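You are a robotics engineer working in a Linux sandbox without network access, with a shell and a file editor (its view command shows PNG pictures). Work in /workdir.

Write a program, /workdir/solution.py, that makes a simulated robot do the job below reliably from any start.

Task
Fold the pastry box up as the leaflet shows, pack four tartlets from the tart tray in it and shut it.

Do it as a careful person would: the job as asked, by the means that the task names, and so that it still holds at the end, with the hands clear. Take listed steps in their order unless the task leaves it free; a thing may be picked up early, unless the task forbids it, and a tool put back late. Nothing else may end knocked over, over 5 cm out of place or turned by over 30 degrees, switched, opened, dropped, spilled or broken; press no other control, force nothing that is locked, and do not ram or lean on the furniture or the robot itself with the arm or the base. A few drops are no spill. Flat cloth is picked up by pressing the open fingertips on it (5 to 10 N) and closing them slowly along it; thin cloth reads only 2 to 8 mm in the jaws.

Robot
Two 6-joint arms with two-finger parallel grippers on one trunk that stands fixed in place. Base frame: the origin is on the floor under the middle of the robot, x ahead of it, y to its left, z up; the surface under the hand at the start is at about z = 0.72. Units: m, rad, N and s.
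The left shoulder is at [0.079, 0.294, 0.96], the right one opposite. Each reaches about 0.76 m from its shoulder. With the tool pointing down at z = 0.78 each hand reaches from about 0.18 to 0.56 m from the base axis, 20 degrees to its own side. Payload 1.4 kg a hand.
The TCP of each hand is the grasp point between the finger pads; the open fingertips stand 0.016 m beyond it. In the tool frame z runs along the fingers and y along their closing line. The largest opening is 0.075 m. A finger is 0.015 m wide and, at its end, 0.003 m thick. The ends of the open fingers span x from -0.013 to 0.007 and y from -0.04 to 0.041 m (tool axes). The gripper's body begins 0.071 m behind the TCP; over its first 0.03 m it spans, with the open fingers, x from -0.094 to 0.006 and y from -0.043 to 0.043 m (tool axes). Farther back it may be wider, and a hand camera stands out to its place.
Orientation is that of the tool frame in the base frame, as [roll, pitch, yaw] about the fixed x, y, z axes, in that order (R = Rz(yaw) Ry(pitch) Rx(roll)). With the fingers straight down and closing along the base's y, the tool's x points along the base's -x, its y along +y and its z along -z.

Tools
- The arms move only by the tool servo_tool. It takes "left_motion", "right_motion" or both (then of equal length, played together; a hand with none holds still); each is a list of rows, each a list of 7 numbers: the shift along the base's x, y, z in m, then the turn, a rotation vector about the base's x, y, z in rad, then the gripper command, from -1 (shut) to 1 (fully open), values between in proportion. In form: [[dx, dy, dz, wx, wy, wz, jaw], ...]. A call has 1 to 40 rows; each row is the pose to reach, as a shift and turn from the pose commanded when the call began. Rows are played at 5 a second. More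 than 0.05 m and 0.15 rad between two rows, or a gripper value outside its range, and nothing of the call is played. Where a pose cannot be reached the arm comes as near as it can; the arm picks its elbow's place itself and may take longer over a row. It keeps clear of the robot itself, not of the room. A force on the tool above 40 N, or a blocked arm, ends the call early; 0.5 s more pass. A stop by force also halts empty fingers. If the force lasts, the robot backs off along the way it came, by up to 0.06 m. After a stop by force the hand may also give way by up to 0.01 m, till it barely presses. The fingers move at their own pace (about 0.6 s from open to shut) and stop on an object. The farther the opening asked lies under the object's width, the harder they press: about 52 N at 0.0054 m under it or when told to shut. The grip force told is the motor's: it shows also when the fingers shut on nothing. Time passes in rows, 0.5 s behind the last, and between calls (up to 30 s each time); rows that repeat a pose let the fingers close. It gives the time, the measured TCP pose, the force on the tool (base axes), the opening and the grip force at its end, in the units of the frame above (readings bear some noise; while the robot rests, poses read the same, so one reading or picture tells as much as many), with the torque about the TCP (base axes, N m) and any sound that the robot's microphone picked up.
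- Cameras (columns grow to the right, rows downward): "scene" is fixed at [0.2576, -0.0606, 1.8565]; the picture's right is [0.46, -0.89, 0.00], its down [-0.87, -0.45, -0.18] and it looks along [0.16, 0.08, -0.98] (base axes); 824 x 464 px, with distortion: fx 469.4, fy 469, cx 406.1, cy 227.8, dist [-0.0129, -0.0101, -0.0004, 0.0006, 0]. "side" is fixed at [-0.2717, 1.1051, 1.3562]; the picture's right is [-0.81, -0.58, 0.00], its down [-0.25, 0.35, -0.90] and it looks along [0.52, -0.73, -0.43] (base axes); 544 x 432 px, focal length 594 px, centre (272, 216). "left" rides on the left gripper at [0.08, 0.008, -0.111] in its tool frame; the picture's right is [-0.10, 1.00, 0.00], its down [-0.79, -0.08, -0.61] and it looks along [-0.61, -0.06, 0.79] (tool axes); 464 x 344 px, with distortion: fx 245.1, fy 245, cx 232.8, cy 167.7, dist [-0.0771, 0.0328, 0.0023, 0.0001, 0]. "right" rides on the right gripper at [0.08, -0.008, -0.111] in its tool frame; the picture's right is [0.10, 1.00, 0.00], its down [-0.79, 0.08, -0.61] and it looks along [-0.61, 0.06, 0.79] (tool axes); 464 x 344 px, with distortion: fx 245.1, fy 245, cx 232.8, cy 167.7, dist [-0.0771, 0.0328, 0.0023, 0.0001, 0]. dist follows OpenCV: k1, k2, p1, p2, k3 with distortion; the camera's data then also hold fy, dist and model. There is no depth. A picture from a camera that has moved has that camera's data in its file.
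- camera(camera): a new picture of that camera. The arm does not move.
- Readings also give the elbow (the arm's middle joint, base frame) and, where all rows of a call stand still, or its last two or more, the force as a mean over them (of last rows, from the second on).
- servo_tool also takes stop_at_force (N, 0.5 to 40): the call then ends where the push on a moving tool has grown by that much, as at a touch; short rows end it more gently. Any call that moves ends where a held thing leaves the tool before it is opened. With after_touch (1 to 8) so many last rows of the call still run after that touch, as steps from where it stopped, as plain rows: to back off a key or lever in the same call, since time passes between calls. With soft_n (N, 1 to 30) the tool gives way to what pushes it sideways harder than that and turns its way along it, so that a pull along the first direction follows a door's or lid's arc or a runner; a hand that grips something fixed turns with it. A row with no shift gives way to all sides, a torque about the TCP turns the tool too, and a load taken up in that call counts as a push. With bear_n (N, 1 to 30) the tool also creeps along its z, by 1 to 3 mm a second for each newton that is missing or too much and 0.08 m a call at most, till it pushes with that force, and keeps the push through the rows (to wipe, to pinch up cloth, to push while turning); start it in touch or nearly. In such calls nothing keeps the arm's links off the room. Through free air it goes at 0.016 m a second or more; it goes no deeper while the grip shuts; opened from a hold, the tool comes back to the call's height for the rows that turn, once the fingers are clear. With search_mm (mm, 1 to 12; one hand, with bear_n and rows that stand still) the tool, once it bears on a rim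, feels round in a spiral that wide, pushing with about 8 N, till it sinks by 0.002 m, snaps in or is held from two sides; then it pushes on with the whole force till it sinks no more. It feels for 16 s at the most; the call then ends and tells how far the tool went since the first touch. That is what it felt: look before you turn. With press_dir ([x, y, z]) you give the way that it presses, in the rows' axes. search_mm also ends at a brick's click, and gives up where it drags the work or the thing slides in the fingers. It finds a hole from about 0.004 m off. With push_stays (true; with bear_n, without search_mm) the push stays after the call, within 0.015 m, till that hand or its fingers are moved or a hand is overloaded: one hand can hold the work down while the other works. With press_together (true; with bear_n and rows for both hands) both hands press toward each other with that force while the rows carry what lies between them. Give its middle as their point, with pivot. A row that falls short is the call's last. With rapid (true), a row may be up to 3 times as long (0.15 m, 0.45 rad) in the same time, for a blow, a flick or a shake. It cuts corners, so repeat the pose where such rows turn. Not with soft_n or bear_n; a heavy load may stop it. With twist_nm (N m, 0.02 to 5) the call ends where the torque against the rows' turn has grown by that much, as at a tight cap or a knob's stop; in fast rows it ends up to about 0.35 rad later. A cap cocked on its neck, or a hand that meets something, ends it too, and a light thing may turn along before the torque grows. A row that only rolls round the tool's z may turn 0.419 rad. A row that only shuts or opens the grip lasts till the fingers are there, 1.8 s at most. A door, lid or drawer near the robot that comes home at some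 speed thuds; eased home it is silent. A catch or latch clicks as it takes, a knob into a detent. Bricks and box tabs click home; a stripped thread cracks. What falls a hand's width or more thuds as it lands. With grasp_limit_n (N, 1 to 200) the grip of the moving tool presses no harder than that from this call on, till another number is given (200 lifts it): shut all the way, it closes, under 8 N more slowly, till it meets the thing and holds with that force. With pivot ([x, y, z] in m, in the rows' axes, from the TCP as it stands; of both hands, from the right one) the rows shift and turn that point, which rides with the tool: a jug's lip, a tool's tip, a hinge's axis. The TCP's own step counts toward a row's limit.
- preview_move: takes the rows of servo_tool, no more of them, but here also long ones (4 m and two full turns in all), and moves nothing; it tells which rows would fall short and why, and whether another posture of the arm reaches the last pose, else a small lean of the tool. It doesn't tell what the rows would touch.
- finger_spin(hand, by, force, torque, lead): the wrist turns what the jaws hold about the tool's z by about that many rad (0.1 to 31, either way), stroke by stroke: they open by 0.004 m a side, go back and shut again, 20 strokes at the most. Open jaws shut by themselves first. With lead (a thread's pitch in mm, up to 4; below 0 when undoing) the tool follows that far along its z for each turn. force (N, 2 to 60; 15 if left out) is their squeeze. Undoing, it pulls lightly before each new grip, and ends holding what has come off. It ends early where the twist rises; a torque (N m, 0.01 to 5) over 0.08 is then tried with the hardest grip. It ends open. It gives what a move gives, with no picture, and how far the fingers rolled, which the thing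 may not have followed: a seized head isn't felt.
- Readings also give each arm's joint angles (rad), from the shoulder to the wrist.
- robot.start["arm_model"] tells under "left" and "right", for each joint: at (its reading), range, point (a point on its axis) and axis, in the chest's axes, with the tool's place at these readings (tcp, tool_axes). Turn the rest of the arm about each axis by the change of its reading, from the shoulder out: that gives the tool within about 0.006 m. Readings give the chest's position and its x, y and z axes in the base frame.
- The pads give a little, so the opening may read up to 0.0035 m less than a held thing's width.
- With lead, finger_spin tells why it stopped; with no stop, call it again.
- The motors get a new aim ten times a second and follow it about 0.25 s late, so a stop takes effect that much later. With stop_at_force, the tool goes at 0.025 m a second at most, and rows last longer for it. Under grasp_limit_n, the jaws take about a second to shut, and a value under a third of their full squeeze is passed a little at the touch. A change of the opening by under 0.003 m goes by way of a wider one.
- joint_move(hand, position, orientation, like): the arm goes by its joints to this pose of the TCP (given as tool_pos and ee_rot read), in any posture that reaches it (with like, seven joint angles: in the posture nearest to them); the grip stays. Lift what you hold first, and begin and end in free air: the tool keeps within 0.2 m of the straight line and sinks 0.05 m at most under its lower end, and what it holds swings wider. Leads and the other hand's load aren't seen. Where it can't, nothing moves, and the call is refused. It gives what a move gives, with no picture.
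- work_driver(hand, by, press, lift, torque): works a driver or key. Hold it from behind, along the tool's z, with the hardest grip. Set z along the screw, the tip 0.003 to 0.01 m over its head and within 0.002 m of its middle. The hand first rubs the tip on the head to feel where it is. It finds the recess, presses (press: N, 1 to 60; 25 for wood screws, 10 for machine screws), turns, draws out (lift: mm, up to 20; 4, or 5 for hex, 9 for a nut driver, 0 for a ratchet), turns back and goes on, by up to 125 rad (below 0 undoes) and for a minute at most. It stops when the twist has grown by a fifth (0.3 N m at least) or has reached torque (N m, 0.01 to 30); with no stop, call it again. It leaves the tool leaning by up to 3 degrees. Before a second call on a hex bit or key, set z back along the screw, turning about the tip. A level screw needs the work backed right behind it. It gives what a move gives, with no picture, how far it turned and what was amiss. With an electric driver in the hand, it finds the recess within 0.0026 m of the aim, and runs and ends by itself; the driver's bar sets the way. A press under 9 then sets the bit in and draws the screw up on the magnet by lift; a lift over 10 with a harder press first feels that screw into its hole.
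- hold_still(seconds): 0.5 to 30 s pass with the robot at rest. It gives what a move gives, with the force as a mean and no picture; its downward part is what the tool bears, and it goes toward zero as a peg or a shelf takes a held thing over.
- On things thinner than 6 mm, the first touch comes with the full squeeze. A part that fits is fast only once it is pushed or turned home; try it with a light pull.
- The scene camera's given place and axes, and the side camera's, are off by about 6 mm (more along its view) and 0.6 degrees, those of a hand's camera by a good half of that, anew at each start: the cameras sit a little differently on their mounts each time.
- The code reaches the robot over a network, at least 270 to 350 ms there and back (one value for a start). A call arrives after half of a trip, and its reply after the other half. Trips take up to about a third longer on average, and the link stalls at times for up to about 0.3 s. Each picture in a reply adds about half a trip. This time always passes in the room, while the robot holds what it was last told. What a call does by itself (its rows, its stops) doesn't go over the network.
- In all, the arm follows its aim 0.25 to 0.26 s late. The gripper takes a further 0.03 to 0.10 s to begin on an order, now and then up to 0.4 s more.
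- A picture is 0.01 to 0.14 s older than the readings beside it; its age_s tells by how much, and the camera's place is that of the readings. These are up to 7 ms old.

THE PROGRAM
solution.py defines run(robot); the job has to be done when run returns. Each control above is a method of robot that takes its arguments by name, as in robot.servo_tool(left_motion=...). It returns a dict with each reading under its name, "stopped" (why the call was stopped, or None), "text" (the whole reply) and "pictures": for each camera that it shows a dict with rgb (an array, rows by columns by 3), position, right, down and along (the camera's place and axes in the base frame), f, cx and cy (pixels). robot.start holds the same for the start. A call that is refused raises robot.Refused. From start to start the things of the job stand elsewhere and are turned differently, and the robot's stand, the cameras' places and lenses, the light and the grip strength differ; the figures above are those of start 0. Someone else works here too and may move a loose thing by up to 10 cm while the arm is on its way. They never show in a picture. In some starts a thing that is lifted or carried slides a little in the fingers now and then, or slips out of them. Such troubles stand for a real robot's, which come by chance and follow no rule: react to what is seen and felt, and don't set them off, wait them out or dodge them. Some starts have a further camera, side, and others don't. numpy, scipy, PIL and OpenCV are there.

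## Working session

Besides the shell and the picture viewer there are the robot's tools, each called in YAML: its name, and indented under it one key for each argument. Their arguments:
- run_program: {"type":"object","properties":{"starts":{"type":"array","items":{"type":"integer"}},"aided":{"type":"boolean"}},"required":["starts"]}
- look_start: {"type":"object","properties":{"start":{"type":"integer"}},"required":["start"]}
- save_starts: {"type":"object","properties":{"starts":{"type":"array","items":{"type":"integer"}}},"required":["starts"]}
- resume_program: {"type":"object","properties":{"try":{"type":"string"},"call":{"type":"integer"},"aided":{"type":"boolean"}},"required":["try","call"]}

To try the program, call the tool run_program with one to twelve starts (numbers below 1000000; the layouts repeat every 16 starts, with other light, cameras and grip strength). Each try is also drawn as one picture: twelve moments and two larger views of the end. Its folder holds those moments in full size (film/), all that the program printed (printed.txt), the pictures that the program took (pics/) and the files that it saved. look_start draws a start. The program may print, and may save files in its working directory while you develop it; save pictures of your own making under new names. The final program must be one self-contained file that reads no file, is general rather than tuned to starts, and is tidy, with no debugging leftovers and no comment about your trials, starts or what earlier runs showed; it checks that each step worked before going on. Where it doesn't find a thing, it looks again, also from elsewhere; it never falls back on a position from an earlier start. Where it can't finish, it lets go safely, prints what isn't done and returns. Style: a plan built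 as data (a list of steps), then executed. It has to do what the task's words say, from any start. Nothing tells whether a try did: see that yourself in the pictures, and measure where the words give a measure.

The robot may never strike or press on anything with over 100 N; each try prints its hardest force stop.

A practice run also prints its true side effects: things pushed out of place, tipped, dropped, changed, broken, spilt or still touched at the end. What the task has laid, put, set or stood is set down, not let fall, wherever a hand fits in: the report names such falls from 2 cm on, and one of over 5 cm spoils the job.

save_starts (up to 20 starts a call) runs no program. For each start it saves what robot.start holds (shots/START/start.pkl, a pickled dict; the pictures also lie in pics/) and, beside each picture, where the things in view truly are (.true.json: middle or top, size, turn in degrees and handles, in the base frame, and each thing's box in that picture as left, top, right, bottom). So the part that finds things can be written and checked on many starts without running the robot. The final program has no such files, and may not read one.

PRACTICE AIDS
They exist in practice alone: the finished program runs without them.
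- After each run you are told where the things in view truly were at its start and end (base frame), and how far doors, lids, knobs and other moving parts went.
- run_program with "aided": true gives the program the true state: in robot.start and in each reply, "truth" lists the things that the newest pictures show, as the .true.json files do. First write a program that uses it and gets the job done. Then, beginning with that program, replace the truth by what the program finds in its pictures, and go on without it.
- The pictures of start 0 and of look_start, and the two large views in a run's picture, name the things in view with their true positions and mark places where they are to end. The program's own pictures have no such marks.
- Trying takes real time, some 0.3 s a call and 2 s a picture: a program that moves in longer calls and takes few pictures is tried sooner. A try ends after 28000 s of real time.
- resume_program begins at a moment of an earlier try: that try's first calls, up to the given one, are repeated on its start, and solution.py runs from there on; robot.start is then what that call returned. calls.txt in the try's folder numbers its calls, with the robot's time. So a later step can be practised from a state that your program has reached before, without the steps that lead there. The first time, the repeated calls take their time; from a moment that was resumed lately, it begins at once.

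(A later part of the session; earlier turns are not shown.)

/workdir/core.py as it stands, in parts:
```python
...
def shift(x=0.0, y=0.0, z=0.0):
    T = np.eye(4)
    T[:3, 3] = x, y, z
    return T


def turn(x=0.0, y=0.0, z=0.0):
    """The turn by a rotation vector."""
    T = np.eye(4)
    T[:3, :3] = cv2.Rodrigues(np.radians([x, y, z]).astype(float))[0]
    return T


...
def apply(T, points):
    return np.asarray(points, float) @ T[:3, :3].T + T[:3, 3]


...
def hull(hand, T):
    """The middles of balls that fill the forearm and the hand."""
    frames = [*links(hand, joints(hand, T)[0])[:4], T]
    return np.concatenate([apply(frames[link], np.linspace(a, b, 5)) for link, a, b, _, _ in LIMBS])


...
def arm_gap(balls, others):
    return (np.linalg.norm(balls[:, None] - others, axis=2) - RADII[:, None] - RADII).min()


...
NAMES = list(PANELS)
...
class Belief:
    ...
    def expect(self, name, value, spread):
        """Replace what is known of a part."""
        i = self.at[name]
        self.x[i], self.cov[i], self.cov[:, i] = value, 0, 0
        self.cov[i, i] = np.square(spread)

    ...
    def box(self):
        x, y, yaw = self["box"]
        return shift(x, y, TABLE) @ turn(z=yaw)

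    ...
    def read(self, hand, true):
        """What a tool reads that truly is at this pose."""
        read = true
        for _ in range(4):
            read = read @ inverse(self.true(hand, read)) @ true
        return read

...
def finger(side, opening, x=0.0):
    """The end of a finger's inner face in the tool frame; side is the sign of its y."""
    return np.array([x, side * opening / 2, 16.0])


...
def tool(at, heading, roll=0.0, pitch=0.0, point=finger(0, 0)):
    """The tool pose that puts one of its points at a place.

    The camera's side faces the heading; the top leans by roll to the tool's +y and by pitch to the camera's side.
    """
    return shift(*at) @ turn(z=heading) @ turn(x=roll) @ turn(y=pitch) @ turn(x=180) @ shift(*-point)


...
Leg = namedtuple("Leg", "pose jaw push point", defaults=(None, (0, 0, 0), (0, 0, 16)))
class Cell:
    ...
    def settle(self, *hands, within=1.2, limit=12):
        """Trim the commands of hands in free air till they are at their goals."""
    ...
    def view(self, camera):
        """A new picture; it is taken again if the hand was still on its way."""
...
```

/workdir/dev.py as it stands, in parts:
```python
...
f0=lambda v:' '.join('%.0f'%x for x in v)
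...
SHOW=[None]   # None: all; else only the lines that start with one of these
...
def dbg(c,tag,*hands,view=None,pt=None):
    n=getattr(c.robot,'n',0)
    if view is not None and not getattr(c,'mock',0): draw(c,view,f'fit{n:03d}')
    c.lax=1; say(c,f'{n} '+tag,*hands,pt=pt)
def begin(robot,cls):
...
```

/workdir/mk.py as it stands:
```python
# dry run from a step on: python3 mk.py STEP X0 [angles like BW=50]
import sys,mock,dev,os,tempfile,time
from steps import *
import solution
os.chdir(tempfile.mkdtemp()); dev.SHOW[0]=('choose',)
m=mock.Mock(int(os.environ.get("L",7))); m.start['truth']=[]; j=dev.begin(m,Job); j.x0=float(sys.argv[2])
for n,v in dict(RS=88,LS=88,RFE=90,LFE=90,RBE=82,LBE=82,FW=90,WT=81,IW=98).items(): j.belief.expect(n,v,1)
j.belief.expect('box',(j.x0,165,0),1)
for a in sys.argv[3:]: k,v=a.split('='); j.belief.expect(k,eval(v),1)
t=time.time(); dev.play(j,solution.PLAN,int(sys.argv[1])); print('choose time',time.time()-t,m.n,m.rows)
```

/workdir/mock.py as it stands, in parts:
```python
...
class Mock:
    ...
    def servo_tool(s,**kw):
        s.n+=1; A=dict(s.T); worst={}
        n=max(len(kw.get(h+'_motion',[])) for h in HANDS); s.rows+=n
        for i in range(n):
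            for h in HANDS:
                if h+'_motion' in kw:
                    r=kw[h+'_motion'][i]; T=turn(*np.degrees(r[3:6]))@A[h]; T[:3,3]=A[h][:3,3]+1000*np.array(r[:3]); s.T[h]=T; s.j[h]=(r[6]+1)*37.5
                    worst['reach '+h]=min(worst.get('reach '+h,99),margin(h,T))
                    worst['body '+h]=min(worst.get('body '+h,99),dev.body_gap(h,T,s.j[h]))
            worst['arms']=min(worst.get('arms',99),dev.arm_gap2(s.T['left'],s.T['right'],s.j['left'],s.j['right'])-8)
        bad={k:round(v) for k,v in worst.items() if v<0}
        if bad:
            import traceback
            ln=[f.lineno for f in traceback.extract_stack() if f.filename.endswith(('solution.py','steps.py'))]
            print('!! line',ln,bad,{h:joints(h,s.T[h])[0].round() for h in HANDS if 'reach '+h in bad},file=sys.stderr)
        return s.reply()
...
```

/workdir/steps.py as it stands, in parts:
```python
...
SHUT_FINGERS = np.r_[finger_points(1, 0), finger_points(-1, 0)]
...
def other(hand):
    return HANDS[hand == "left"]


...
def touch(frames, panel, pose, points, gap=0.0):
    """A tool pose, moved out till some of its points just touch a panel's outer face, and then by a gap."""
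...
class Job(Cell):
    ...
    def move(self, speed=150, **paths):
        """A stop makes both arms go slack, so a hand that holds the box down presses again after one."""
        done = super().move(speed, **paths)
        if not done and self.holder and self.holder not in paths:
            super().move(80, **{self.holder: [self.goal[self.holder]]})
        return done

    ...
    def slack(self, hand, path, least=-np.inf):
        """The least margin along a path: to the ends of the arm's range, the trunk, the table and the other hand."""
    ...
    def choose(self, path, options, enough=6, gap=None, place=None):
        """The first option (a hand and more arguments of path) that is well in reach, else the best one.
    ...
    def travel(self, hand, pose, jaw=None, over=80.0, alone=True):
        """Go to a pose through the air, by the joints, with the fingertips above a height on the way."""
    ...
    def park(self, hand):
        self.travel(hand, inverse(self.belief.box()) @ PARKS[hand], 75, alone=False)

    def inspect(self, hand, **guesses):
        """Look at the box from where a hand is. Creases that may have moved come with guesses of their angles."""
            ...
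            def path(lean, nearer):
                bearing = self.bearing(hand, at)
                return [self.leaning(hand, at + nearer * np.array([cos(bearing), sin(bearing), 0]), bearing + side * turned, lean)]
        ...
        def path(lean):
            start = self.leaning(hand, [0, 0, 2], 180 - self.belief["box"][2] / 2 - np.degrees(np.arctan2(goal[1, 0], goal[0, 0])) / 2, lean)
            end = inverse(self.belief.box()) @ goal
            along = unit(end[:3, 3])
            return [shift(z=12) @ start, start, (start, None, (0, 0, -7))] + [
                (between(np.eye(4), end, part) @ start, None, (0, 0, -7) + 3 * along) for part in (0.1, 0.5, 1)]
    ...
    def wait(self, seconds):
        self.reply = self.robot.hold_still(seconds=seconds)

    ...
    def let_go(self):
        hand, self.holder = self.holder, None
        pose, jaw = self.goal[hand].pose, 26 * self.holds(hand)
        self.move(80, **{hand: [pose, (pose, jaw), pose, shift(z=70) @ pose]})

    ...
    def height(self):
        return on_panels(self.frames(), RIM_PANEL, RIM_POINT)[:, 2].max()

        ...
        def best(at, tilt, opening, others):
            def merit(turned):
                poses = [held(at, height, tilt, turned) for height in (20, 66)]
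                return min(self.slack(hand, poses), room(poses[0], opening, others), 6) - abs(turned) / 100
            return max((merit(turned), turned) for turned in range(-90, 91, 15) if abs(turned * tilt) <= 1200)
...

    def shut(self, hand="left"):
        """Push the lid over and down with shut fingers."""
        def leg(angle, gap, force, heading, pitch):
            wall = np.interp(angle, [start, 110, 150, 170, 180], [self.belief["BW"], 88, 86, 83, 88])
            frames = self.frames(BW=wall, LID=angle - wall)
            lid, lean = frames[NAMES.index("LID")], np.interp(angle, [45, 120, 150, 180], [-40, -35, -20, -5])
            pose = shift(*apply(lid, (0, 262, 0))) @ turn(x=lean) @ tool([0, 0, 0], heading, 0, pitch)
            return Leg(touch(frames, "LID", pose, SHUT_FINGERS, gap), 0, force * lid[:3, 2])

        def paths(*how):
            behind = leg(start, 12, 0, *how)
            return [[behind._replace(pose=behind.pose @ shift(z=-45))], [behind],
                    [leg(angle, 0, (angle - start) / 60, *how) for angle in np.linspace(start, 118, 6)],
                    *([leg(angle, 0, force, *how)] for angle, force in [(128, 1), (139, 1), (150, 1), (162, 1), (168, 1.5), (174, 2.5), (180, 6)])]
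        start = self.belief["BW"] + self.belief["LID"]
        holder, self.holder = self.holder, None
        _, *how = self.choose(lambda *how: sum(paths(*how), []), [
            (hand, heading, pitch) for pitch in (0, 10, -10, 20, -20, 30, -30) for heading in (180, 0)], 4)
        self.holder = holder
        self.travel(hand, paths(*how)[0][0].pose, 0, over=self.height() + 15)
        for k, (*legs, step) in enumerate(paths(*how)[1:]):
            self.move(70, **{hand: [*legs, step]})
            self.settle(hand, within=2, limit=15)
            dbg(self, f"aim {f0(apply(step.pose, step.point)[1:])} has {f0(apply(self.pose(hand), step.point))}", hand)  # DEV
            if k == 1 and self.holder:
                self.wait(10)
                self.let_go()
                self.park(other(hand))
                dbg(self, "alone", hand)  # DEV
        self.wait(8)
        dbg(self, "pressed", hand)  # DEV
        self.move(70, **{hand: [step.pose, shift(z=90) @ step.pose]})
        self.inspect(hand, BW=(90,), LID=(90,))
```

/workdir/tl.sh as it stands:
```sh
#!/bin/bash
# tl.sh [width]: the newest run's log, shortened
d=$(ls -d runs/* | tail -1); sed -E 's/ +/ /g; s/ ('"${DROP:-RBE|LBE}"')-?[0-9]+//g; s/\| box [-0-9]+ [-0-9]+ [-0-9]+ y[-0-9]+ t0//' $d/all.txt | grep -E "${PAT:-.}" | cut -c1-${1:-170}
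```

```bash
cd /workdir; DROP='RS|LS|RFE|LFE|RBE|LBE|FW|WT|IW' PAT='tartlets|left [-0-9]|==|aim|alone|press|see|clamp|hold' ./tl.sh 150 | tail -48
```

```text
choose left 135 15 0 0 -98 259 135 -1 slack 1
319 see 0.97 d0.4  LID-1 TUCK-1 
322 clamped | l -96.9 217.4 114.2 F -1 0 2 w2.0 g52  LID-1 LW13 TUCK-1 
328 see 0.79 d1.0  LW77 TUCK-1 
choose left 150 15 10 20 -98 259 105 1 slack 3
330 see 0.70 d1.5  LW77 TUCK-1 
333 clamped | l -79.2 198.6 132.3 F 1 -1 0 w1.6 g52  RW90 LW88 TUCK-1 
343 see 0.58 d2.1  RW90 LW88 TUCK-1 
== step 27 fold_wing ['LW'] call 344 t816  RW90 LW88 TUCK-1 
choose left 150 0 0 -30 0 299 110 -1 slack 4
346 see 0.62 d0.4  LW86 TUCK-1 
350 clamped | l 1.8 247.2 143.1 F 2 -1 -0 w1.9 g52  RW90 LW86 
358 see 0.29 d0.5  RW90 LW86 TUCK90 
== step 28 fold_tuck [] call 359 t857  RW90 LW86 TUCK90 
365 holding | r -24.8 -77.5 25.6 F -1 -1 11 w9.1 g22  LW86 TUCK90 
== step 29 present [] call 366 t867  LW86 TUCK90 
== step 30 let_go [] call 368 t871  BW22 LW86 TUCK90 
== step 31 park ['left'] call 370 t875  BW22 
tartlets [] ['149 -407', '72 -396', '-0 -369', '-76 -357']
384 left 34 39 12 t0 | r 32.7 36.6 57.2 F 1 0 -0 w63.8  BW22 RW90 
== step 32 pack [] call 386 t911  BW22 RW90 
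tartlets ['46 53'] ['72 -395', '-0 -369', '-77 -357']
400 left -36 41 12 t0 | r -33.1 36.4 57.4 F -0 -1 -0 w63.9  BW21 LW86 
== step 33 pack [] call 402 t948  BW21 LW86 
tartlets ['44 56', '-24 55'] ['-0 -369', '-77 -357']
418 left 32 -27 12 t0 | r 34.3 -30.9 60.3 F 1 1 -0 w63.6  BW21 RW90 LW86 
== step 34 pack [] call 420 t986  BW21 RW90 
tartlets ['45 56', '45 -14', '-24 55'] ['-77 -357']
432 left -33 -27 12 t0 | r -36.0 -32.8 58.4 F 1 0 0 w64.1  BW21 LW86 
== step 35 pack [] call 434 t1019  BW21 LW86 
436 see 0.98 d0.6  BW21 TUCK90 
440 clamped | r 2.6 -83.7 24.3 F -1 1 -0 w9.1 g24  BW21 TUCK90 
444 holding | r 1.0 -85.2 23.1 F 1 0 7 w9.1 g23  BW21 LW86 TUCK90 
== step 36 hold_front [] call 445 t1039  BW21 LW86 TUCK90 
choose left 180 10 slack 16
449 aim 277 39 has -4 277 40 | l -3.7 277.2 39.8 F -1 -0 -0 w0.0 g40  RW90 LW86 TUCK90 
451 aim 26 162 has -1 25 161 | l -0.9 24.9 161.4 F 0 1 0 w0.0 g40  BW91 LID26 RW90 LW86 TUCK90 
454 alone | l -0.9 24.8 161.6 F 0 1 -0 w0.0 g40  BW91 LID25 RW89 LW86 TUCK90 
456 aim 6 150 has -0 5 151 | l -0.2 5.3 151.3 F -1 1 0 w0.0 g40  BW91 LID34 RW89 LW86 TUCK90 
457 aim -14 132 has -0 -14 133 | l -0.1 -13.8 132.8 F -2 2 2 w0.0 g40  BW91 LID45 RW89 LW86 TUCK90 
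458 aim -29 110 has -0 -29 110 | l -0.2 -29.4 110.1 F -2 1 1 w0.0 g40  BW91 LID58 RW89 LW86 TUCK90 
459 aim -41 83 has -0 -41 84 | l -0.3 -41.0 83.7 F -3 2 2 w0.0 g41  BW91 LID71 RW89 LW86 TUCK90 
460 aim -44 69 has -0 -44 68 | l -0.2 -44.4 68.2 F -1 0 1 w0.0 g40  BW91 LID78 RW89 LW86 TUCK90 
464 aim -48 55 has -0 -46 64 | l -0.4 -46.3 64.0 F -1 3 18 w0.0 g40  BW91 LID79 RW89 LW86 TUCK91 
468 aim -51 41 has -1 -48 62 | l -0.7 -47.8 62.2 F -4 8 29 w0.0 g41  BW91 LID80 RW89 LW86 TUCK91 
469 pressed | l -0.4 -48.2 62.1 F -3 7 29 w0.0 g39  BW91 LID80 RW89 LW87 TUCK91 
471 see 1.00 d0.6  BW85 LID69 RW89 LW87 TUCK90 
== step 37 shut [] call 472 t1103  BW85 LID69 RW89 LW87 TUCK90 
```

```bash
cd /workdir; python3 - <<'E'
s=open('steps.py').read()
s=s.replace('''            wall = np.interp(angle, [start, 110, 150, 170, 180], [self.belief["BW"], 88, 86, 83, 88])
''','''            wall = np.interp(angle, [start, 110], [self.belief["BW"], 89])
''')
s=s.replace("pose = shift(*apply(lid, (0, 262, 0)))","pose = shift(*apply(lid, (0, np.interp(angle, [158, 175], [270, 240]), 0)))")
s=s.replace("[(128, 1), (139, 1), (150, 1), (162, 1), (168, 1.5), (174, 2.5), (180, 6)]","[(138, 1), (158, 1), (163, 1), (167, 1), (171, 1), (175, 1.5), (180, 4)]")
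s=s.replace("            self.settle(hand, within=2, limit=15)\n","            self.settle(hand, within=2, limit=15 if k < 5 else 6)\n")
s=s.replace('''        self.move(70, **{hand: [step.pose, shift(z=90) @ step.pose]})
        self.inspect(hand, BW=(90,), LID=(90,))
''','''        self.move(70, **{hand: [step.pose, shift(z=90) @ step.pose]})
        self.inspect(hand, BW=(90,), LID=(90,))
        self.park(hand)  # DEV
        self.view("scene")  # DEV
''')
open('steps.py','w').write(s)
E
```

```text
(no output)
```

resume_program:
  try: "runs/078_start7"
  call: 445
  aided: true

```text
start 7: the program ran to its end; ended at 1110 s after 32 calls; force stops 0; side effects: none; picture: runs/079_start7/film.png
truly, at the start (base frame, m): pastry box middle [0.352, -0.018, 0.721], turned -15.0 degrees; tartlet middle [0.374, -0.299, 0.733], turned 121.0 degrees; pastry box inside top [0.352, -0.016, 0.723], turned -15.0 degrees; tartlet middle [0.521, -0.337, 0.733], turned 75.0 degrees; tartlet middle [0.299, -0.287, 0.733], turned 144.0 degrees; tartlet middle [0.446, -0.326, 0.733], turned 98.0 degrees; pastry box left side middle [0.255, 0.008, 0.721], turned to 0.0 degrees (shut 90.0, open 0.0); pastry box left front ear middle [0.227, -0.094, 0.721], turned to 0.0 degrees (shut 90.0, open 0.0); tart tray middle [0.41, -0.312, 0.724], turned 75.0 degrees; pastry box front wall middle [0.324, -0.12, 0.721], turned to -0.0 degrees (shut 90.0, open 0.0); hopper lid middle [0.36, -0.507, 0.736], turned -90.0 degrees; pastry box wall top middle [0.318, -0.141, 0.721], turned to 0.0 degrees (shut 90.0, open 0.0); pastry box inner wall middle [0.313, -0.161, 0.721], turned to 0.0 degrees (shut 90.0, open 0.0); pastry box left back ear middle [0.283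, 0.109, 0.721], turned to 0.0 degrees (shut 90.0, open 0.0); pastry box back wall middle [0.379, 0.084, 0.721], turned to -0.0 degrees (shut 90.0, open 0.0); pastry box right side middle [0.448, -0.044, 0.721], turned to 0.0 degrees (shut 90.0, open 0.0)
truly, at the end (base frame, m): pastry box middle [0.383, 0.143, 0.721], turned 1.0 degrees; tartlet middle [0.427, 0.198, 0.732], turned 116.0 degrees; pastry box inside top [0.383, 0.144, 0.723], turned 1.0 degrees; tartlet middle [0.359, 0.201, 0.732], turned 127.0 degrees; tartlet middle [0.427, 0.134, 0.732], turned -102.0 degrees; tartlet middle [0.362, 0.133, 0.732], turned -167.0 degrees; pump valve middle [0.27, -0.607, 0.73], turned -90.0 degrees; hopper lid middle [0.36, -0.507, 0.736], turned -90.0 degrees; seal ring middle [0.345, -0.607, 0.724], turned -90.0 degrees; dishcloth middle [0.315, 0.652, 0.725]; pump barrel middle [0.43, -0.607, 0.755], turned -90.0 degrees; seal ring middle [0.345, -0.682, 0.724], turned -90.0 degrees; pastry box left lid wing middle [0.304, 0.217, 0.829], turned to 86.4 degrees (shut 90.0, open 0.0); pastry box lid middle [0.381, 0.232, 0.83], turned to 51.8 degrees (shut 90.0, open 0.0); piston middle [0.505, -0.607, 0.769], turned -90.0 degrees; tart tray middle [0.41, -0.312, 0.724], turned 75.0 degrees
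truly, parts that move: pastry box left side turns from 90 (shut) to 0 (open) degrees: 0 at the start, 0 to 88.6 on the way, 88.5 at the end; pastry box left front ear turns from 90 (shut) to 0 (open) degrees: 0 at the start, 0 to 90 on the way, 89.4 at the end; pastry box front wall turns from 90 (shut) to 0 (open) degrees: -0 at the start, -0 to 90.7 on the way, 89.1 at the end; pastry box wall top turns from 90 (shut) to 0 (open) degrees: 0 at the start, 0 to 87.3 on the way, 87.3 at the end; pastry box inner wall turns from 90 (shut) to 0 (open) degrees: 0 at the start, 0 to 96.3 on the way, 91.6 at the end; pastry box left back ear turns from 90 (shut) to 0 (open) degrees: 0 at the start, 0 to 90 on the way, 90 at the end; pastry box back wall turns from 90 (shut) to 0 (open) degrees: -0 at the start, -0 to 90.7 on the way, 90.7 at the end; pastry box right side turns from 90 (shut) to 0 (open) degrees: 0 at the start, 0 to 89.9 on the way, 88.5 at the end
```

```bash
cd /workdir; DROP='RS|LS|RFE|LFE|RBE|LBE|FW|WT|IW' ./tl.sh 150 | tail -48
```

```text
resumed 078_start7/state_0445.pkl 0.0008
choose left 180 10 slack 14
449 aim 279 47 has -3 280 46 | l -3.3 279.6 45.7 F 0 -0 -0 w0.0 g40  RW90 LW86 TUCK90 
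450 aim 21 169 has -1 20 169 | l -1.2 20.3 168.7 F 1 0 0 w0.0 g39  LID26 RW90 LW86 TUCK90 
453 alone | l -1.5 19.9 168.3 F 0 1 -0 w0.0 g40  BW91 LID26 RW89 LW86 TUCK90 
455 aim -20 139 has -1 -22 139 | l -0.5 -21.6 138.6 F -0 1 1 w0.0 g40  BW91 LID45 RW89 LW86 TUCK90 
456 aim -48 96 has -0 -47 94 | l -0.3 -47.1 94.1 F -3 1 1 w0.0 g40  LID67 RW89 LW86 TUCK90 
457 aim -44 81 has 0 -46 82 | l 0.3 -45.8 81.7 F 0 0 1 w0.0 g40  LID72 RW89 LW86 TUCK90 
459 aim -40 70 has 1 -40 69 | l 0.8 -40.0 69.1 F 2 -1 0 w0.0 g40  LID77 RW89 LW86 TUCK90 
463 aim -35 60 has 1 -36 63 | l 1.3 -35.5 63.3 F -0 -0 6 w0.0 g41  LID80 RW89 LW86 TUCK90 
467 aim -29 51 has 2 -32 62 | l 1.7 -31.7 61.6 F -2 0 11 w0.0 g40  LID86 RW89 LW86 TUCK82 
471 aim -29 41 has 2 -31 61 | l 1.6 -31.2 60.8 F -4 1 19 w0.0 g40  LID86 RW89 LW86 TUCK82 
472 pressed | l 1.8 -31.3 60.8 F -2 1 19 w0.0 g40  LID86 RW89 LW86 TUCK82 
 no truth for BW
474 see 1.00 d0.4 BW 76~1  LID68 RW89 LW86 TUCK82 
== step 37 shut [] call 477 t1110  LID52 LW86 TUCK82 
```

```bash
cd /workdir; python3 - <<'E'
s=open('steps.py').read()
i=s.index('    def shut(self, hand=')
s=s[:i]+'''    def shut(self, hand="left"):
        """Push the lid over with one finger, steer its flap in behind the front wall with the other, and press it down."""
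        def leg(angle, y, lean, jaw, force, heading, pitch):
            wall = np.interp(angle, [start, 110], [self.belief["BW"], 90])
            frames, tip = self.frames(BW=wall, LID=angle - wall), finger(1 if heading == 180 else -1, jaw, -1.5)
            lid = frames[NAMES.index("LID")]
            pose = shift(*apply(lid, (0, y, 0))) @ turn(x=lean) @ tool([0, 0, 0], heading, 0, pitch, tip)
            return Leg(pose if jaw else touch(frames, "LID", pose, SHUT_FINGERS, 0 if force else 12), jaw, force * lid[:3, 2], tip)

        def paths(*how):
            behind = leg(start, 266, -40, 0, 0, *how)
            return [[behind._replace(pose=behind.pose @ shift(z=-45))], [behind]] + [[leg(*row, *how) for row in rows] for rows in [
                [(angle, 266, -40, 0, 0.1 + (angle - start) / 90) for angle in np.linspace(start, 118, 6)],
                [(130, 268, -35, 0, 1), (142, 272, -25, 30, 1), (156, 272, 12, 30, 1)], [(162, 256, 18, 30, 1)], [(168, 252, 24, 30, 1)],
                [(174, 250, 30, 30, 1.5)], [(177, 258, 10, 36, 3), (179, 258, -8, 30, 4)], [(180, 262, -8, 4, 8)]]]
        start = self.belief["BW"] + self.belief["LID"]
        holder, self.holder = self.holder, None
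        _, *how = self.choose(lambda *how: sum(paths(*how), []), [
            (hand, heading, pitch) for pitch in (0, 10, -10, 20, -20, 30, -30) for heading in (180, 0)], 4)
        self.holder = holder
        self.travel(hand, paths(*how)[0][0].pose, 0, over=self.height() + 15)
        for k, (*legs, step) in enumerate(paths(*how)[1:]):
            self.move(70, **{hand: [*legs, step]})
            self.settle(hand, within=2, limit=15 if k < 5 else 6)
            dbg(self, f"aim {f0(apply(step.pose, step.point)[1:])} has {f0(apply(self.pose(hand), step.point))}", hand)  # DEV
            if k == 1 and self.holder:
                self.wait(6)
                self.let_go()
                self.park(other(hand))
                dbg(self, "alone", hand)  # DEV
            if k > 1: self.view("scene"); dbg(self, "    seen")  # DEV
        self.wait(8)
        dbg(self, "pressed", hand)  # DEV
        self.move(70, **{hand: [step.pose, shift(z=90) @ step.pose]})
        self.inspect(hand, BW=(90,), LID=(90,))
        self.park(hand)  # DEV
        self.view("scene")  # DEV
'''
open('steps.py','w').write(s)
E
python3 - <<'E'
import sys; sys.path.insert(0,'/workdir')
from core import *
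for h in (180,0): print(h, apply(tool([0,0,0],h,0,0,finger(0,0)),finger(1,30)))
E
python3 mk.py 36 385 BW=22 RW=90 LW=90 TUCK=90 'box=(385,80,0)'
```

```text
180 [1.83697020e-15 1.50000000e+01 1.77635684e-15]
0 [ 0.00000000e+00 -1.50000000e+01  1.77635684e-15]
choose right 0 -15 1 slack 14
choose left 180 10 slack 16
choose time 1.7339706420898438 29 181
```

resume_program:
  try: "runs/078_start7"
  call: 445
  aided: true

```text
start 7: the program ran to its end; ended at 1116 s after 42 calls; force stops 0; side effects: none; picture: runs/080_start7/film.png
truly, at the start (base frame, m): pastry box middle [0.352, -0.018, 0.721], turned -15.0 degrees; tartlet middle [0.374, -0.299, 0.733], turned 121.0 degrees; pastry box inside top [0.352, -0.016, 0.723], turned -15.0 degrees; tartlet middle [0.521, -0.337, 0.733], turned 75.0 degrees; tartlet middle [0.299, -0.287, 0.733], turned 144.0 degrees; tartlet middle [0.446, -0.326, 0.733], turned 98.0 degrees; pastry box left side middle [0.255, 0.008, 0.721], turned to 0.0 degrees (shut 90.0, open 0.0); pastry box left front ear middle [0.227, -0.094, 0.721], turned to 0.0 degrees (shut 90.0, open 0.0); tart tray middle [0.41, -0.312, 0.724], turned 75.0 degrees; pastry box front wall middle [0.324, -0.12, 0.721], turned to -0.0 degrees (shut 90.0, open 0.0); hopper lid middle [0.36, -0.507, 0.736], turned -90.0 degrees; pastry box wall top middle [0.318, -0.141, 0.721], turned to 0.0 degrees (shut 90.0, open 0.0); pastry box inner wall middle [0.313, -0.161, 0.721], turned to 0.0 degrees (shut 90.0, open 0.0); pastry box left back ear middle [0.283, 0.109, 0.721], turned to 0.0 degrees (shut 90.0, open 0.0); pastry box back wall middle [0.379, 0.084, 0.721], turned to -0.0 degrees (shut 90.0, open 0.0); pastry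 box right side middle [0.448, -0.044, 0.721], turned to 0.0 degrees (shut 90.0, open 0.0)
truly, at the end (base frame, m): pastry box middle [0.386, 0.09, 0.721], turned 6.0 degrees; tartlet middle [0.424, 0.149, 0.732], turned 121.0 degrees; pastry box inside top [0.385, 0.091, 0.723], turned 6.0 degrees; tartlet middle [0.356, 0.145, 0.732], turned 132.0 degrees; tartlet middle [0.43, 0.087, 0.732], turned -97.0 degrees; tartlet middle [0.365, 0.08, 0.732], turned -161.0 degrees; pump valve middle [0.27, -0.607, 0.73], turned -90.0 degrees; hopper lid middle [0.36, -0.507, 0.736], turned -90.0 degrees; seal ring middle [0.345, -0.607, 0.724], turned -90.0 degrees; dishcloth middle [0.315, 0.652, 0.725]; pump barrel middle [0.43, -0.607, 0.755], turned -90.0 degrees; seal ring middle [0.345, -0.682, 0.724], turned -90.0 degrees; piston middle [0.505, -0.607, 0.769], turned -90.0 degrees; tart tray middle [0.41, -0.312, 0.724], turned 75.0 degrees; piston middle [0.505, -0.682, 0.769], turned -90.0 degrees; pastry box lid middle [0.376, 0.178, 0.83], turned to 51.9 degrees (shut 90.0, open 0.0)
truly, parts that move: pastry box left side turns from 90 (shut) to 0 (open) degrees: 0 at the start, 0 to 88.5 on the way, 88.5 at the end; pastry box left front ear turns from 90 (shut) to 0 (open) degrees: 0 at the start, 0 to 0 on the way, 0 at the end; pastry box front wall turns from 90 (shut) to 0 (open) degrees: -0 at the start, -0 to 90.7 on the way, 89.1 at the end; pastry box wall top turns from 90 (shut) to 0 (open) degrees: 0 at the start, 0 to 86.8 on the way, 86.8 at the end; pastry box inner wall turns from 90 (shut) to 0 (open) degrees: 0 at the start, 0 to 95 on the way, 92.1 at the end; pastry box left back ear turns from 90 (shut) to 0 (open) degrees: 0 at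 the start, 0 to 90.2 on the way, 87.8 at the end; pastry box back wall turns from 90 (shut) to 0 (open) degrees: -0 at the start, -0 to 90.7 on the way, 73.9 at the end; pastry box right side turns from 90 (shut) to 0 (open) degrees: 0 at the start, 0 to 88.7 on the way, 88.5 at the end
```

```bash
cd /workdir; DROP='RS|LS|RFE|LFE|RBE|LBE|FW|WT|IW' ./tl.sh 150 | tail -48
```

```text
resumed 078_start7/state_0445.pkl 0.0008
choose left 180 10 slack 15
450 aim 278 43 has -4 277 43 | l -5.2 276.4 43.1 F 1 1 -0 w0.0 g39  RW90 LW86 TUCK90 
452 aim 23 166 has -1 23 164 | l -2.1 22.6 164.0 F 3 1 0 w0.0 g41  BW91 LID27 RW90 LW86 TUCK90 
455 alone | l -2.8 21.6 164.0 F 0 1 0 w0.0 g40  BW91 LID26 RW89 LW86 TUCK90 
458 aim -49 100 has 1 -50 101 | l -0.8 -64.3 97.2 F 1 1 2 w30.2  BW91 LID64 RW89 LW86 TUCK90 
459 seen  BW91 LID64 RW89 LW86 TUCK90 
460 aim -39 81 has -2 -39 81 | l -3.5 -52.9 75.9 F -1 -0 0 w30.2  BW90 LID74 RW89 LW86 TUCK90 
461 seen  BW90 LID74 RW89 LW86 TUCK90 
465 aim -39 67 has -0 -37 72 | l -1.9 -50.0 65.9 F 0 -0 12 w30.0  BW84 LID86 RW89 LW86 TUCK83 
466 seen  BW84 LID86 RW89 LW86 TUCK83 
470 aim -39 53 has -1 -38 75 | l -2.1 -50.8 67.0 F -1 -1 11 w30.0  BW84 LID86 RW89 LW86 TUCK82 
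471 seen  BW84 LID86 RW89 LW86 TUCK82 
475 aim -48 42 has -1 -40 55 | l -3.0 -54.8 56.4 F -2 6 19 w30.1  BW91 LID79 RW89 LW86 TUCK91 
476 seen  BW91 LID79 RW89 LW86 TUCK91 
480 aim -52 40 has -1 -57 56 | l -2.2 -59.2 56.4 F -3 1 22 w4.7 g3  BW84 LID86 RW89 LW86 TUCK83 
481 seen  BW84 LID86 RW89 LW86 TUCK83 
482 pressed | l -1.3 -58.5 56.6 F -3 1 20 w4.6 g3  BW84 LID86 RW89 LW86 TUCK82 
484 see 0.96 d0.6  BW74 LID65 RW89 LW86 TUCK83 
== step 37 shut [] call 487 t1116  LID52 LW86 
```

```bash
cd /workdir; python3 - <<'E'
s=open('steps.py').read()
i=s.index('''                [(angle, 266, -40, 0, 0.1''')
j=s.index('''        start = self.belief["BW"] + self.belief["LID"]''')
s=s[:i]+'''                [(angle, np.interp(angle, [90, 118], [276, 272]), -40, 0, 0.1 + (angle - start) / 90) for angle in np.linspace(start, 118, 6)],
                [(130, 264, -40, 0, 1), (142, 257, -40, 0, 1), (154, 252, -36, 0, 1), (154, 252, -36, 60, 1)],
                [(160, 252, -4, 60, 1)], [(161, 224, -3, 60, 1)], [(168, 217, 4, 60, 1)], [(174, 210, 10, 60, 1.5)],
                [(177, 222, -10, 60, 3)], [(179, 255, -10, 4, 3)], [(180, 262, -8, 4, 8)]]]
'''+s[j:]
s=s.replace("behind = leg(start, 266,","behind = leg(start, 272,")
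s=s.replace('''        for k, (*legs, step) in enumerate(paths(*how)[1:]):
            self.move(70, **{hand: [*legs, step]})
            self.settle(hand, within=2, limit=15 if k < 5 else 6)''','''        for k, (*legs, step) in enumerate(paths(*how)[1:]):
            self.move(70, **{hand: [*legs, step]})
            self.settle(hand, within=2, limit=15 if k < 5 else 6)
            if k == 2:
                self.inspect(hand, BW=(90,), LID=(64,))''')
s=s.replace('''if k > 1: self.view("scene"); dbg''','''if k > 3: self.view("scene"); dbg''')
open('steps.py','w').write(s)
E
python3 mk.py 36 385 BW=22 RW=90 LW=90 TUCK=90 'box=(385,80,0)'
```

```text
choose right 0 -15 1 slack 14
choose left 180 10 slack 14
choose time 2.6590349674224854 29 183
```

resume_program:
  try: "runs/078_start7"
  call: 445
  aided: true

```text
start 7: the program ran to its end; ended at 1128 s after 51 calls; force stops 0; side effects: none; picture: runs/081_start7/film.png
truly, at the start (base frame, m): pastry box middle [0.352, -0.018, 0.721], turned -15.0 degrees; tartlet middle [0.374, -0.299, 0.733], turned 121.0 degrees; pastry box inside top [0.352, -0.016, 0.723], turned -15.0 degrees; tartlet middle [0.521, -0.337, 0.733], turned 75.0 degrees; tartlet middle [0.299, -0.287, 0.733], turned 144.0 degrees; tartlet middle [0.446, -0.326, 0.733], turned 98.0 degrees; pastry box left side middle [0.255, 0.008, 0.721], turned to 0.0 degrees (shut 90.0, open 0.0); pastry box left front ear middle [0.227, -0.094, 0.721], turned to 0.0 degrees (shut 90.0, open 0.0); tart tray middle [0.41, -0.312, 0.724], turned 75.0 degrees; pastry box front wall middle [0.324, -0.12, 0.721], turned to -0.0 degrees (shut 90.0, open 0.0); hopper lid middle [0.36, -0.507, 0.736], turned -90.0 degrees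; pastry box wall top middle [0.318, -0.141, 0.721], turned to 0.0 degrees (shut 90.0, open 0.0); pastry box inner wall middle [0.313, -0.161, 0.721], turned to 0.0 degrees (shut 90.0, open 0.0); pastry box left back ear middle [0.283, 0.109, 0.721], turned to 0.0 degrees (shut 90.0, open 0.0); pastry box back wall middle [0.379, 0.084, 0.721], turned to -0.0 degrees (shut 90.0, open 0.0); pastry box right side middle [0.448, -0.044, 0.721], turned to 0.0 degrees (shut 90.0, open 0.0)
truly, at the end (base frame, m): pastry box middle [0.382, 0.145, 0.721], turned 4.0 degrees; tartlet middle [0.423, 0.201, 0.732], turned 119.0 degrees; pastry box inside top [0.382, 0.147, 0.723], turned 4.0 degrees; tartlet middle [0.356, 0.201, 0.732], turned 131.0 degrees; tartlet middle [0.427, 0.138, 0.732], turned -99.0 degrees; tartlet middle [0.362, 0.133, 0.732], turned -163.0 degrees; pump valve middle [0.27, -0.607, 0.73], turned -90.0 degrees; hopper lid middle [0.36, -0.507, 0.736], turned -90.0 degrees; pastry box lid flap middle [0.371, 0.303, 0.902], turned to 79.5 degrees (shut 90.0, open 0.0); seal ring middle [0.345, -0.607, 0.724], turned -90.0 degrees; dishcloth middle [0.315, 0.652, 0.725]; pastry box left lid wing middle [0.295, 0.271, 0.825], turned to 86.5 degrees (shut 90.0, open 0.0); pump barrel middle [0.43, -0.607, 0.755], turned -90.0 degrees; pastry box lid middle [0.372, 0.289, 0.818], turned to 40.3 degrees (shut 90.0, open 0.0); seal ring middle [0.345, -0.682, 0.724], turned -90.0 degrees; pastry box right lid wing middle [0.45, 0.283, 0.825], turned to 89.4 degrees (shut 90.0, open 0.0)
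truly, parts that move: pastry box left side turns from 90 (shut) to 0 (open) degrees: 0 at the start, 0 to 89.2 on the way, 89.2 at the end; pastry box left front ear turns from 90 (shut) to 0 (open) degrees: 0 at the start, 0 to 0 on the way, 0 at the end; pastry box front wall turns from 90 (shut) to 0 (open) degrees: -0 at the start, -0 to 90.7 on the way, 89.2 at the end; pastry box wall top turns from 90 (shut) to 0 (open) degrees: 0 at the start, 0 to 85.7 on the way, 85.2 at the end; pastry box inner wall turns from 90 (shut) to 0 (open) degrees: 0 at the start, 0 to 95 on the way, 93.6 at the end; pastry box left back ear turns from 90 (shut) to 0 (open) degrees: 0 at the start, 0 to 90 on the way, 90 at the end; pastry box back wall turns from 90 (shut) to 0 (open) degrees: -0 at the start, -0 to 90.7 on the way, 90.7 at the end; pastry box right side turns from 90 (shut) to 0 (open) degrees: 0 at the start, 0 to 89.2 on the way, 89.2 at the end
```

```bash
cd /workdir; DROP='RS|LS|RFE|LFE|RBE|LBE|FW|WT|IW' ./tl.sh 150 | tail -48
```

```text
resumed 078_start7/state_0445.pkl 0.0008
choose left 180 10 slack 14
449 aim 281 48 has -4 281 47 | l -5.1 281.0 47.0 F -1 -1 -0 w0.0 g40  RW90 LW86 TUCK90 
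452 aim 20 171 has -1 20 170 | l -2.9 20.0 169.8 F -1 1 -0 w0.0 g40  BW91 LID26 RW90 LW86 TUCK90 
455 alone | l -2.6 19.6 170.2 F -0 1 0 w0.0 g40  BW91 LID26 RW89 LW86 TUCK90 
458 see 0.93 d1.3  BW91 LID60 RW89 LW86 TUCK90 
458 aim -28 96 has 4 -6 96 | l 1.9 -30.6 113.6 F -2 1 1 w60.4  BW91 LID60 RW89 LW86 TUCK90 
462 aim -34 84 has -0 -35 82 | l -1.7 -64.6 83.8 F 0 1 0 w60.4  BW91 LID69 RW89 LW86 TUCK90 
466 aim -8 73 has -1 -7 73 | l -2.6 -36.8 74.8 F 1 -1 -0 w60.4  BW86 LID78 RW89 LW86 TUCK90 
467 seen  BW86 LID78 RW89 LW86 TUCK90 
471 aim -5 59 has 3 -5 59 | l 1.6 -34.5 56.9 F 0 -1 0 w60.4  BW85 LID86 RW89 LW86 TUCK90 
472 seen  BW85 LID86 RW89 LW86 TUCK90 
476 aim 1 49 has 3 -2 49 | l 1.7 -31.4 43.5 F -0 -1 2 w60.4  BW86 LID92 RW89 LW86 TUCK92 
477 seen  BW86 LID92 RW89 LW86 TUCK92 
481 aim -12 45 has -3 -13 42 | l -4.4 -42.3 46.7 F 0 -0 1 w60.4  BW89 LID92 RW89 LW87 TUCK90 
482 seen  BW89 LID92 RW89 LW87 TUCK90 
484 aim -45 42 has -1 -45 41 | l -2.9 -47.1 41.0 F -3 3 2 w3.3  BW90 LID91 RW89 LW87 TUCK90 
485 seen  BW90 LID91 RW89 LW87 TUCK90 
489 aim -52 40 has -2 -44 37 | l -3.1 -46.4 37.1 F -3 2 6 w3.5  BW91 LID92 RW89 LW87 TUCK90 
490 seen  BW91 LID92 RW89 LW87 TUCK90 
491 pressed | l -3.5 -47.3 37.2 F -1 1 6 w3.1  BW91 LID92 RW89 LW87 TUCK90 
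 no truth for BW
493 see 0.64 d0.5 BW 119~1  LID54 RW89 LW87 TUCK90 
== step 37 shut [] call 496 t1128  LID40 RW89 LW86 TUCK80 
```

```bash
cd /workdir; python3 - <<'E'
s=open('steps.py').read()
s=s.replace('''        self.wait(8)
        dbg(self, "pressed", hand)  # DEV
        self.move(70, **{hand: [step.pose, shift(z=90) @ step.pose]})
        self.inspect(hand, BW=(90,), LID=(90,))
        self.park(hand)  # DEV
        self.view("scene")  # DEV
''','''        for _ in range(8):
            self.wait(30)
        dbg(self, "pressed", hand)  # DEV
        for z in (3, 10, 30, 60, 100, 150, 200):
            self.move(70, **{hand: [shift(y=z * 0.8, z=z) @ step.pose] * 4})
            self.view("scene"); dbg(self, f"up {z}", hand)  # DEV
        self.move(70, **{hand: [shift(y=200, z=260) @ step.pose] * 4})
        self.view("side"); dbg(self, f"up {z}", hand)  # DEV
''')
s=s.replace('''            if k > 3: self.view("scene"); dbg(self, "    seen")  # DEV
''','')
open('steps.py','w').write(s)
E
ls shots/7/pics
```

```text
000_left.json
000_left.png
000_left.true.json
000_right.json
000_right.png
000_right.true.json
000_scene.json
000_scene.png
000_scene.true.json
000_side.json
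000_side.png
000_side.true.json
```

resume_program:
  try: "runs/078_start7"
  call: 445
  aided: true

```text
start 7: the program ran to its end; ended at 1371 s after 60 calls; force stops 0; side effects: none; picture: runs/082_start7/film.png
truly, at the start (base frame, m): pastry box middle [0.352, -0.018, 0.721], turned -15.0 degrees; tartlet middle [0.374, -0.299, 0.733], turned 121.0 degrees; pastry box inside top [0.352, -0.016, 0.723], turned -15.0 degrees; tartlet middle [0.521, -0.337, 0.733], turned 75.0 degrees; tartlet middle [0.299, -0.287, 0.733], turned 144.0 degrees; tartlet middle [0.446, -0.326, 0.733], turned 98.0 degrees; pastry box left side middle [0.255, 0.008, 0.721], turned to 0.0 degrees (shut 90.0, open 0.0); pastry box left front ear middle [0.227, -0.094, 0.721], turned to 0.0 degrees (shut 90.0, open 0.0); tart tray middle [0.41, -0.312, 0.724], turned 75.0 degrees; pastry box front wall middle [0.324, -0.12, 0.721], turned to -0.0 degrees (shut 90.0, open 0.0); hopper lid middle [0.36, -0.507, 0.736], turned -90.0 degrees; pastry box wall top middle [0.318, -0.141, 0.721], turned to 0.0 degrees (shut 90.0, open 0.0); pastry box inner wall middle [0.313, -0.161, 0.721], turned to 0.0 degrees (shut 90.0, open 0.0); pastry box left back ear middle [0.283, 0.109, 0.721], turned to 0.0 degrees (shut 90.0, open 0.0); pastry box back wall middle [0.379, 0.084, 0.721], turned to -0.0 degrees (shut 90.0, open 0.0); pastry box right side middle [0.448, -0.044, 0.721], turned to 0.0 degrees (shut 90.0, open 0.0)
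truly, at the end (base frame, m): pastry box middle [0.385, 0.144, 0.721], turned 4.0 degrees; tartlet middle [0.426, 0.2, 0.732], turned 119.0 degrees; pastry box inside top [0.385, 0.145, 0.723], turned 4.0 degrees; tartlet middle [0.358, 0.2, 0.732], turned 130.0 degrees; tartlet middle [0.43, 0.136, 0.732], turned -99.0 degrees; tartlet middle [0.364, 0.131, 0.732], turned -164.0 degrees; pastry box lid flap middle [0.382, 0.182, 0.899], turned to 89.2 degrees (shut 90.0, open 0.0); pastry box lid middle [0.38, 0.224, 0.828], turned to 56.6 degrees (shut 90.0, open 0.0); pastry box right lid wing middle [0.457, 0.215, 0.826], turned to 89.2 degrees (shut 90.0, open 0.0); pastry box left lid wing middle [0.303, 0.205, 0.826], turned to 86.6 degrees (shut 90.0, open 0.0); pump valve middle [0.27, -0.607, 0.73], turned -90.0 degrees; hopper lid middle [0.36, -0.507, 0.736], turned -90.0 degrees; seal ring middle [0.345, -0.607, 0.724], turned -90.0 degrees; pump barrel middle [0.43, -0.607, 0.755], turned -90.0 degrees; seal ring middle [0.345, -0.682, 0.724], turned -90.0 degrees; pastry box back wall middle [0.378, 0.241, 0.737], turned to 53.6 degrees (shut 90.0, open 0.0)
truly, parts that move: pastry box left side turns from 90 (shut) to 0 (open) degrees: 0 at the start, 0 to 89.2 on the way, 89.2 at the end; pastry box left front ear turns from 90 (shut) to 0 (open) degrees: 0 at the start, 0 to 0 on the way, 0 at the end; pastry box front wall turns from 90 (shut) to 0 (open) degrees: -0 at the start, -0 to 90.7 on the way, 89.2 at the end; pastry box wall top turns from 90 (shut) to 0 (open) degrees: 0 at the start, 0 to 85.7 on the way, 85 at the end; pastry box inner wall turns from 90 (shut) to 0 (open) degrees: 0 at the start, 0 to 95 on the way, 93.8 at the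 end; pastry box left back ear turns from 90 (shut) to 0 (open) degrees: 0 at the start, 0 to 90 on the way, 86 at the end; pastry box back wall turns from 90 (shut) to 0 (open) degrees: -0 at the start, -0 to 90.7 on the way, 53.6 at the end; pastry box right side turns from 90 (shut) to 0 (open) degrees: 0 at the start, 0 to 89.2 on the way, 89.2 at the end
```

```bash
cd /workdir; DROP='RS|LS|RFE|LFE|RBE|LBE|FW|WT|IW' ./tl.sh 150 | tail -18
```

```text
456 aim -28 96 has 2 -8 94 | l -0.1 -32.6 111.5 F 0 1 -1 w60.3  BW91 LID62 RW89 LW86 TUCK90 
459 aim -34 84 has 1 -35 83 | l -0.8 -64.8 85.3 F 2 -1 1 w60.3  BW91 LID68 RW89 LW86 TUCK90 
462 aim -8 73 has -1 -8 73 | l -2.6 -37.9 74.1 F 2 -1 0 w60.3  BW87 LID76 RW89 LW86 TUCK90 
466 aim -5 59 has 2 -4 59 | l 0.3 -33.5 56.5 F 2 -2 0 w60.3  BW86 LID85 RW89 LW86 TUCK90 
470 aim 1 49 has 1 -2 50 | l -0.2 -31.2 43.9 F -0 0 1 w60.3  BW85 LID91 RW89 LW86 TUCK92 
474 aim -12 45 has -2 -13 43 | l -3.2 -42.3 48.2 F 2 -1 -1 w60.3  BW89 LID91 RW89 LW87 TUCK90 
476 aim -45 42 has -1 -44 41 | l -2.6 -46.4 41.5 F -1 0 1 w3.5  BW90 LID91 RW89 LW87 TUCK90 
480 aim -52 40 has -1 -45 37 | l -2.6 -47.1 37.2 F -1 1 6 w3.7  BW91 LID92 RW89 LW87 TUCK90 
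488 pressed | l -1.9 -49.0 37.2 F -0 1 5 w3.7  BW91 LID92 RW89 LW87 TUCK89 
490 up 3 | l 5.6 -56.1 44.6 F -0 0 -0 w3.7  BW89 LID91 RW89 LW87 TUCK89 
492 up 10 | l 8.1 -55.1 54.7 F 0 -1 -0 w3.7  BW87 LID89 RW89 LW87 TUCK89 
494 up 30 | l 10.5 -40.3 74.8 F 1 -0 -0 w3.7  BW84 LID84 RW89 LW87 TUCK89 
496 up 60 | l 10.3 -14.6 104.6 F -0 -0 -0 w3.7  BW80 LID73 RW89 LW87 TUCK89 
498 up 100 | l 8.1 18.9 142.8 F -0 0 0 w3.7  BW70 LID64 RW89 LW87 TUCK89 
500 up 150 | l 9.6 58.8 192.6 F 0 0 -1 w3.7  BW54 LID57 RW89 LW87 TUCK89 
502 up 200 | l 9.2 98.4 243.2 F -1 -0 -0 w3.7  BW54 LID57 RW89 LW87 TUCK89 
504 up 200 | l 9.0 138.2 305.4 F -1 -0 -1 w3.7  BW54 LID57 RW89 LW87 TUCK89 
== step 37 shut [] call 505 t1371  BW54 LID57 RW89 LW87 TUCK89 
```

```bash
cd /workdir; cat > t15.py <<'E'
import sys,mock,dev,os,tempfile,time
from steps import *
dev.SHOW[0]=('R',)
m=mock.Mock(7); m.start['truth']=[]; j=dev.begin(m,Job)
for n,v in dict(RS=88,LS=88,RFE=90,LFE=90,RBE=82,LBE=82,FW=90,WT=81,IW=98).items(): j.belief.expect(n,v,1)
def path(s,angles,heading,lean,fore):
    out=[]
    for a in angles:
        w=min(90,np.interp(a,[45,110],[45,90])); F=j.frames(BW=w,LID=a-w,RW=95,LW=95)
        at=apply(F[NAMES.index('RW' if s>0 else 'LW')],(s*96.5,255,-3.5))
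        out.append(Leg(shift(*at)@turn(y=s*lean)@turn(x=fore)@tool([0,0,0],heading),0,(-s*7,0,0)))
    return out
for angles in ([45,80,120,162],[85,120,162]):
  for x,y in ((385,170),(415,170),(385,80),(415,80)):
    row=[]
    for yaw in (-90,-70,-50,-30,0,30,50):
        j.belief.expect('box',(x,y,yaw),1); best=(-99,)
        for sl in ((-1,) if yaw<-10 else (1,)):
            c={}
            for hand,s in (('left',sl),('right',-sl)):
                L=[]
                for off in (-90,-60,-30,0,30,60,90):
                    for lean in (28,36):
                        for fore in (-30,-15,0,15,30,45):
                            how=((90+90*s)+off,lean,fore); L.append((j.slack(hand,path(s,angles,*how),0),s,how))
                c[hand]=sorted(L,reverse=True)[:8]
            for a in c['left']:
                for b in c['right']:
                    if min(a[0],b[0])<=best[0]: continue
                    B=j.belief.box()
                    g=min(arm_gap(hull('left',B@p.pose),hull('right',B@q.pose)) for p,q in zip(path(a[1],angles,*a[2]),path(b[1],angles,*b[2])))
                    v=min(a[0],b[0],g/2-5)
                    if v>best[0]: best=(v,a[2],b[2])
        row.append(f"{yaw}:{best[0]:.0f}"+(f"{best[1]}{best[2]}".replace(' ','') if best[0]>4 else ''))
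    print('R',angles[0],x,y,' '.join(row))
E
time python3 t15.py
```

```text
R 45 385 170 -90:14(0,28,15)(240,36,30) -70:6(0,36,0)(210,36,45) -50:-20 -30:-41 0:-19 30:0 50:18(210,28,-30)(-90,28,15)
R 45 415 170 -90:15(-60,36,30)(240,28,45) -70:-4 -50:-25 -30:-46 0:-35 30:-1 50:18(210,28,-30)(-90,36,15)
R 45 385 80 -90:18(-30,36,15)(240,28,30) -70:23(-30,36,0)(210,28,45) -50:2 -30:-17 0:-28 30:12(210,28,-30)(-90,28,30) 50:16(150,28,-30)(90,36,30)
R 45 415 80 -90:18(-60,28,30)(240,36,30) -70:14(-90,28,15)(210,36,45) -50:-11 -30:-30 0:-36 30:10(240,28,-30)(-90,28,30) 50:20(150,28,-30)(-90,28,0)
R 85 385 170 -90:27(-30,28,15)(240,36,15) -70:20(-60,36,0)(210,28,30) -50:18(-60,28,-15)(210,36,45) -30:-7 0:-34 30:2 50:22(210,28,-30)(-90,28,0)
R 85 415 170 -90:29(-30,28,15)(240,28,30) -70:31(-60,36,0)(240,36,45) -50:9(-30,36,-15)(180,28,45) -30:-10 0:-39 30:-1 50:21(210,28,-30)(-90,36,-15)
R 85 385 80 -90:33(-60,28,15)(240,28,15) -70:32(-60,28,0)(210,28,30) -50:32(-90,28,-15)(240,36,45) -30:12(-90,28,-30)(180,28,45) 0:-23 30:14(210,28,-30)(-90,28,15) 50:31(90,28,-30)(-90,28,-15)
R 85 415 80 -90:31(-60,36,15)(240,36,15) -70:36(-60,28,0)(270,28,45) -50:25(-90,28,-15)(210,28,45) -30:3 0:-35 30:10(210,28,-30)(-90,36,0) 50:29(90,28,-30)(90,36,15)
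real	1m25.477s
user	1m25.364s
sys	0m0.068s
```

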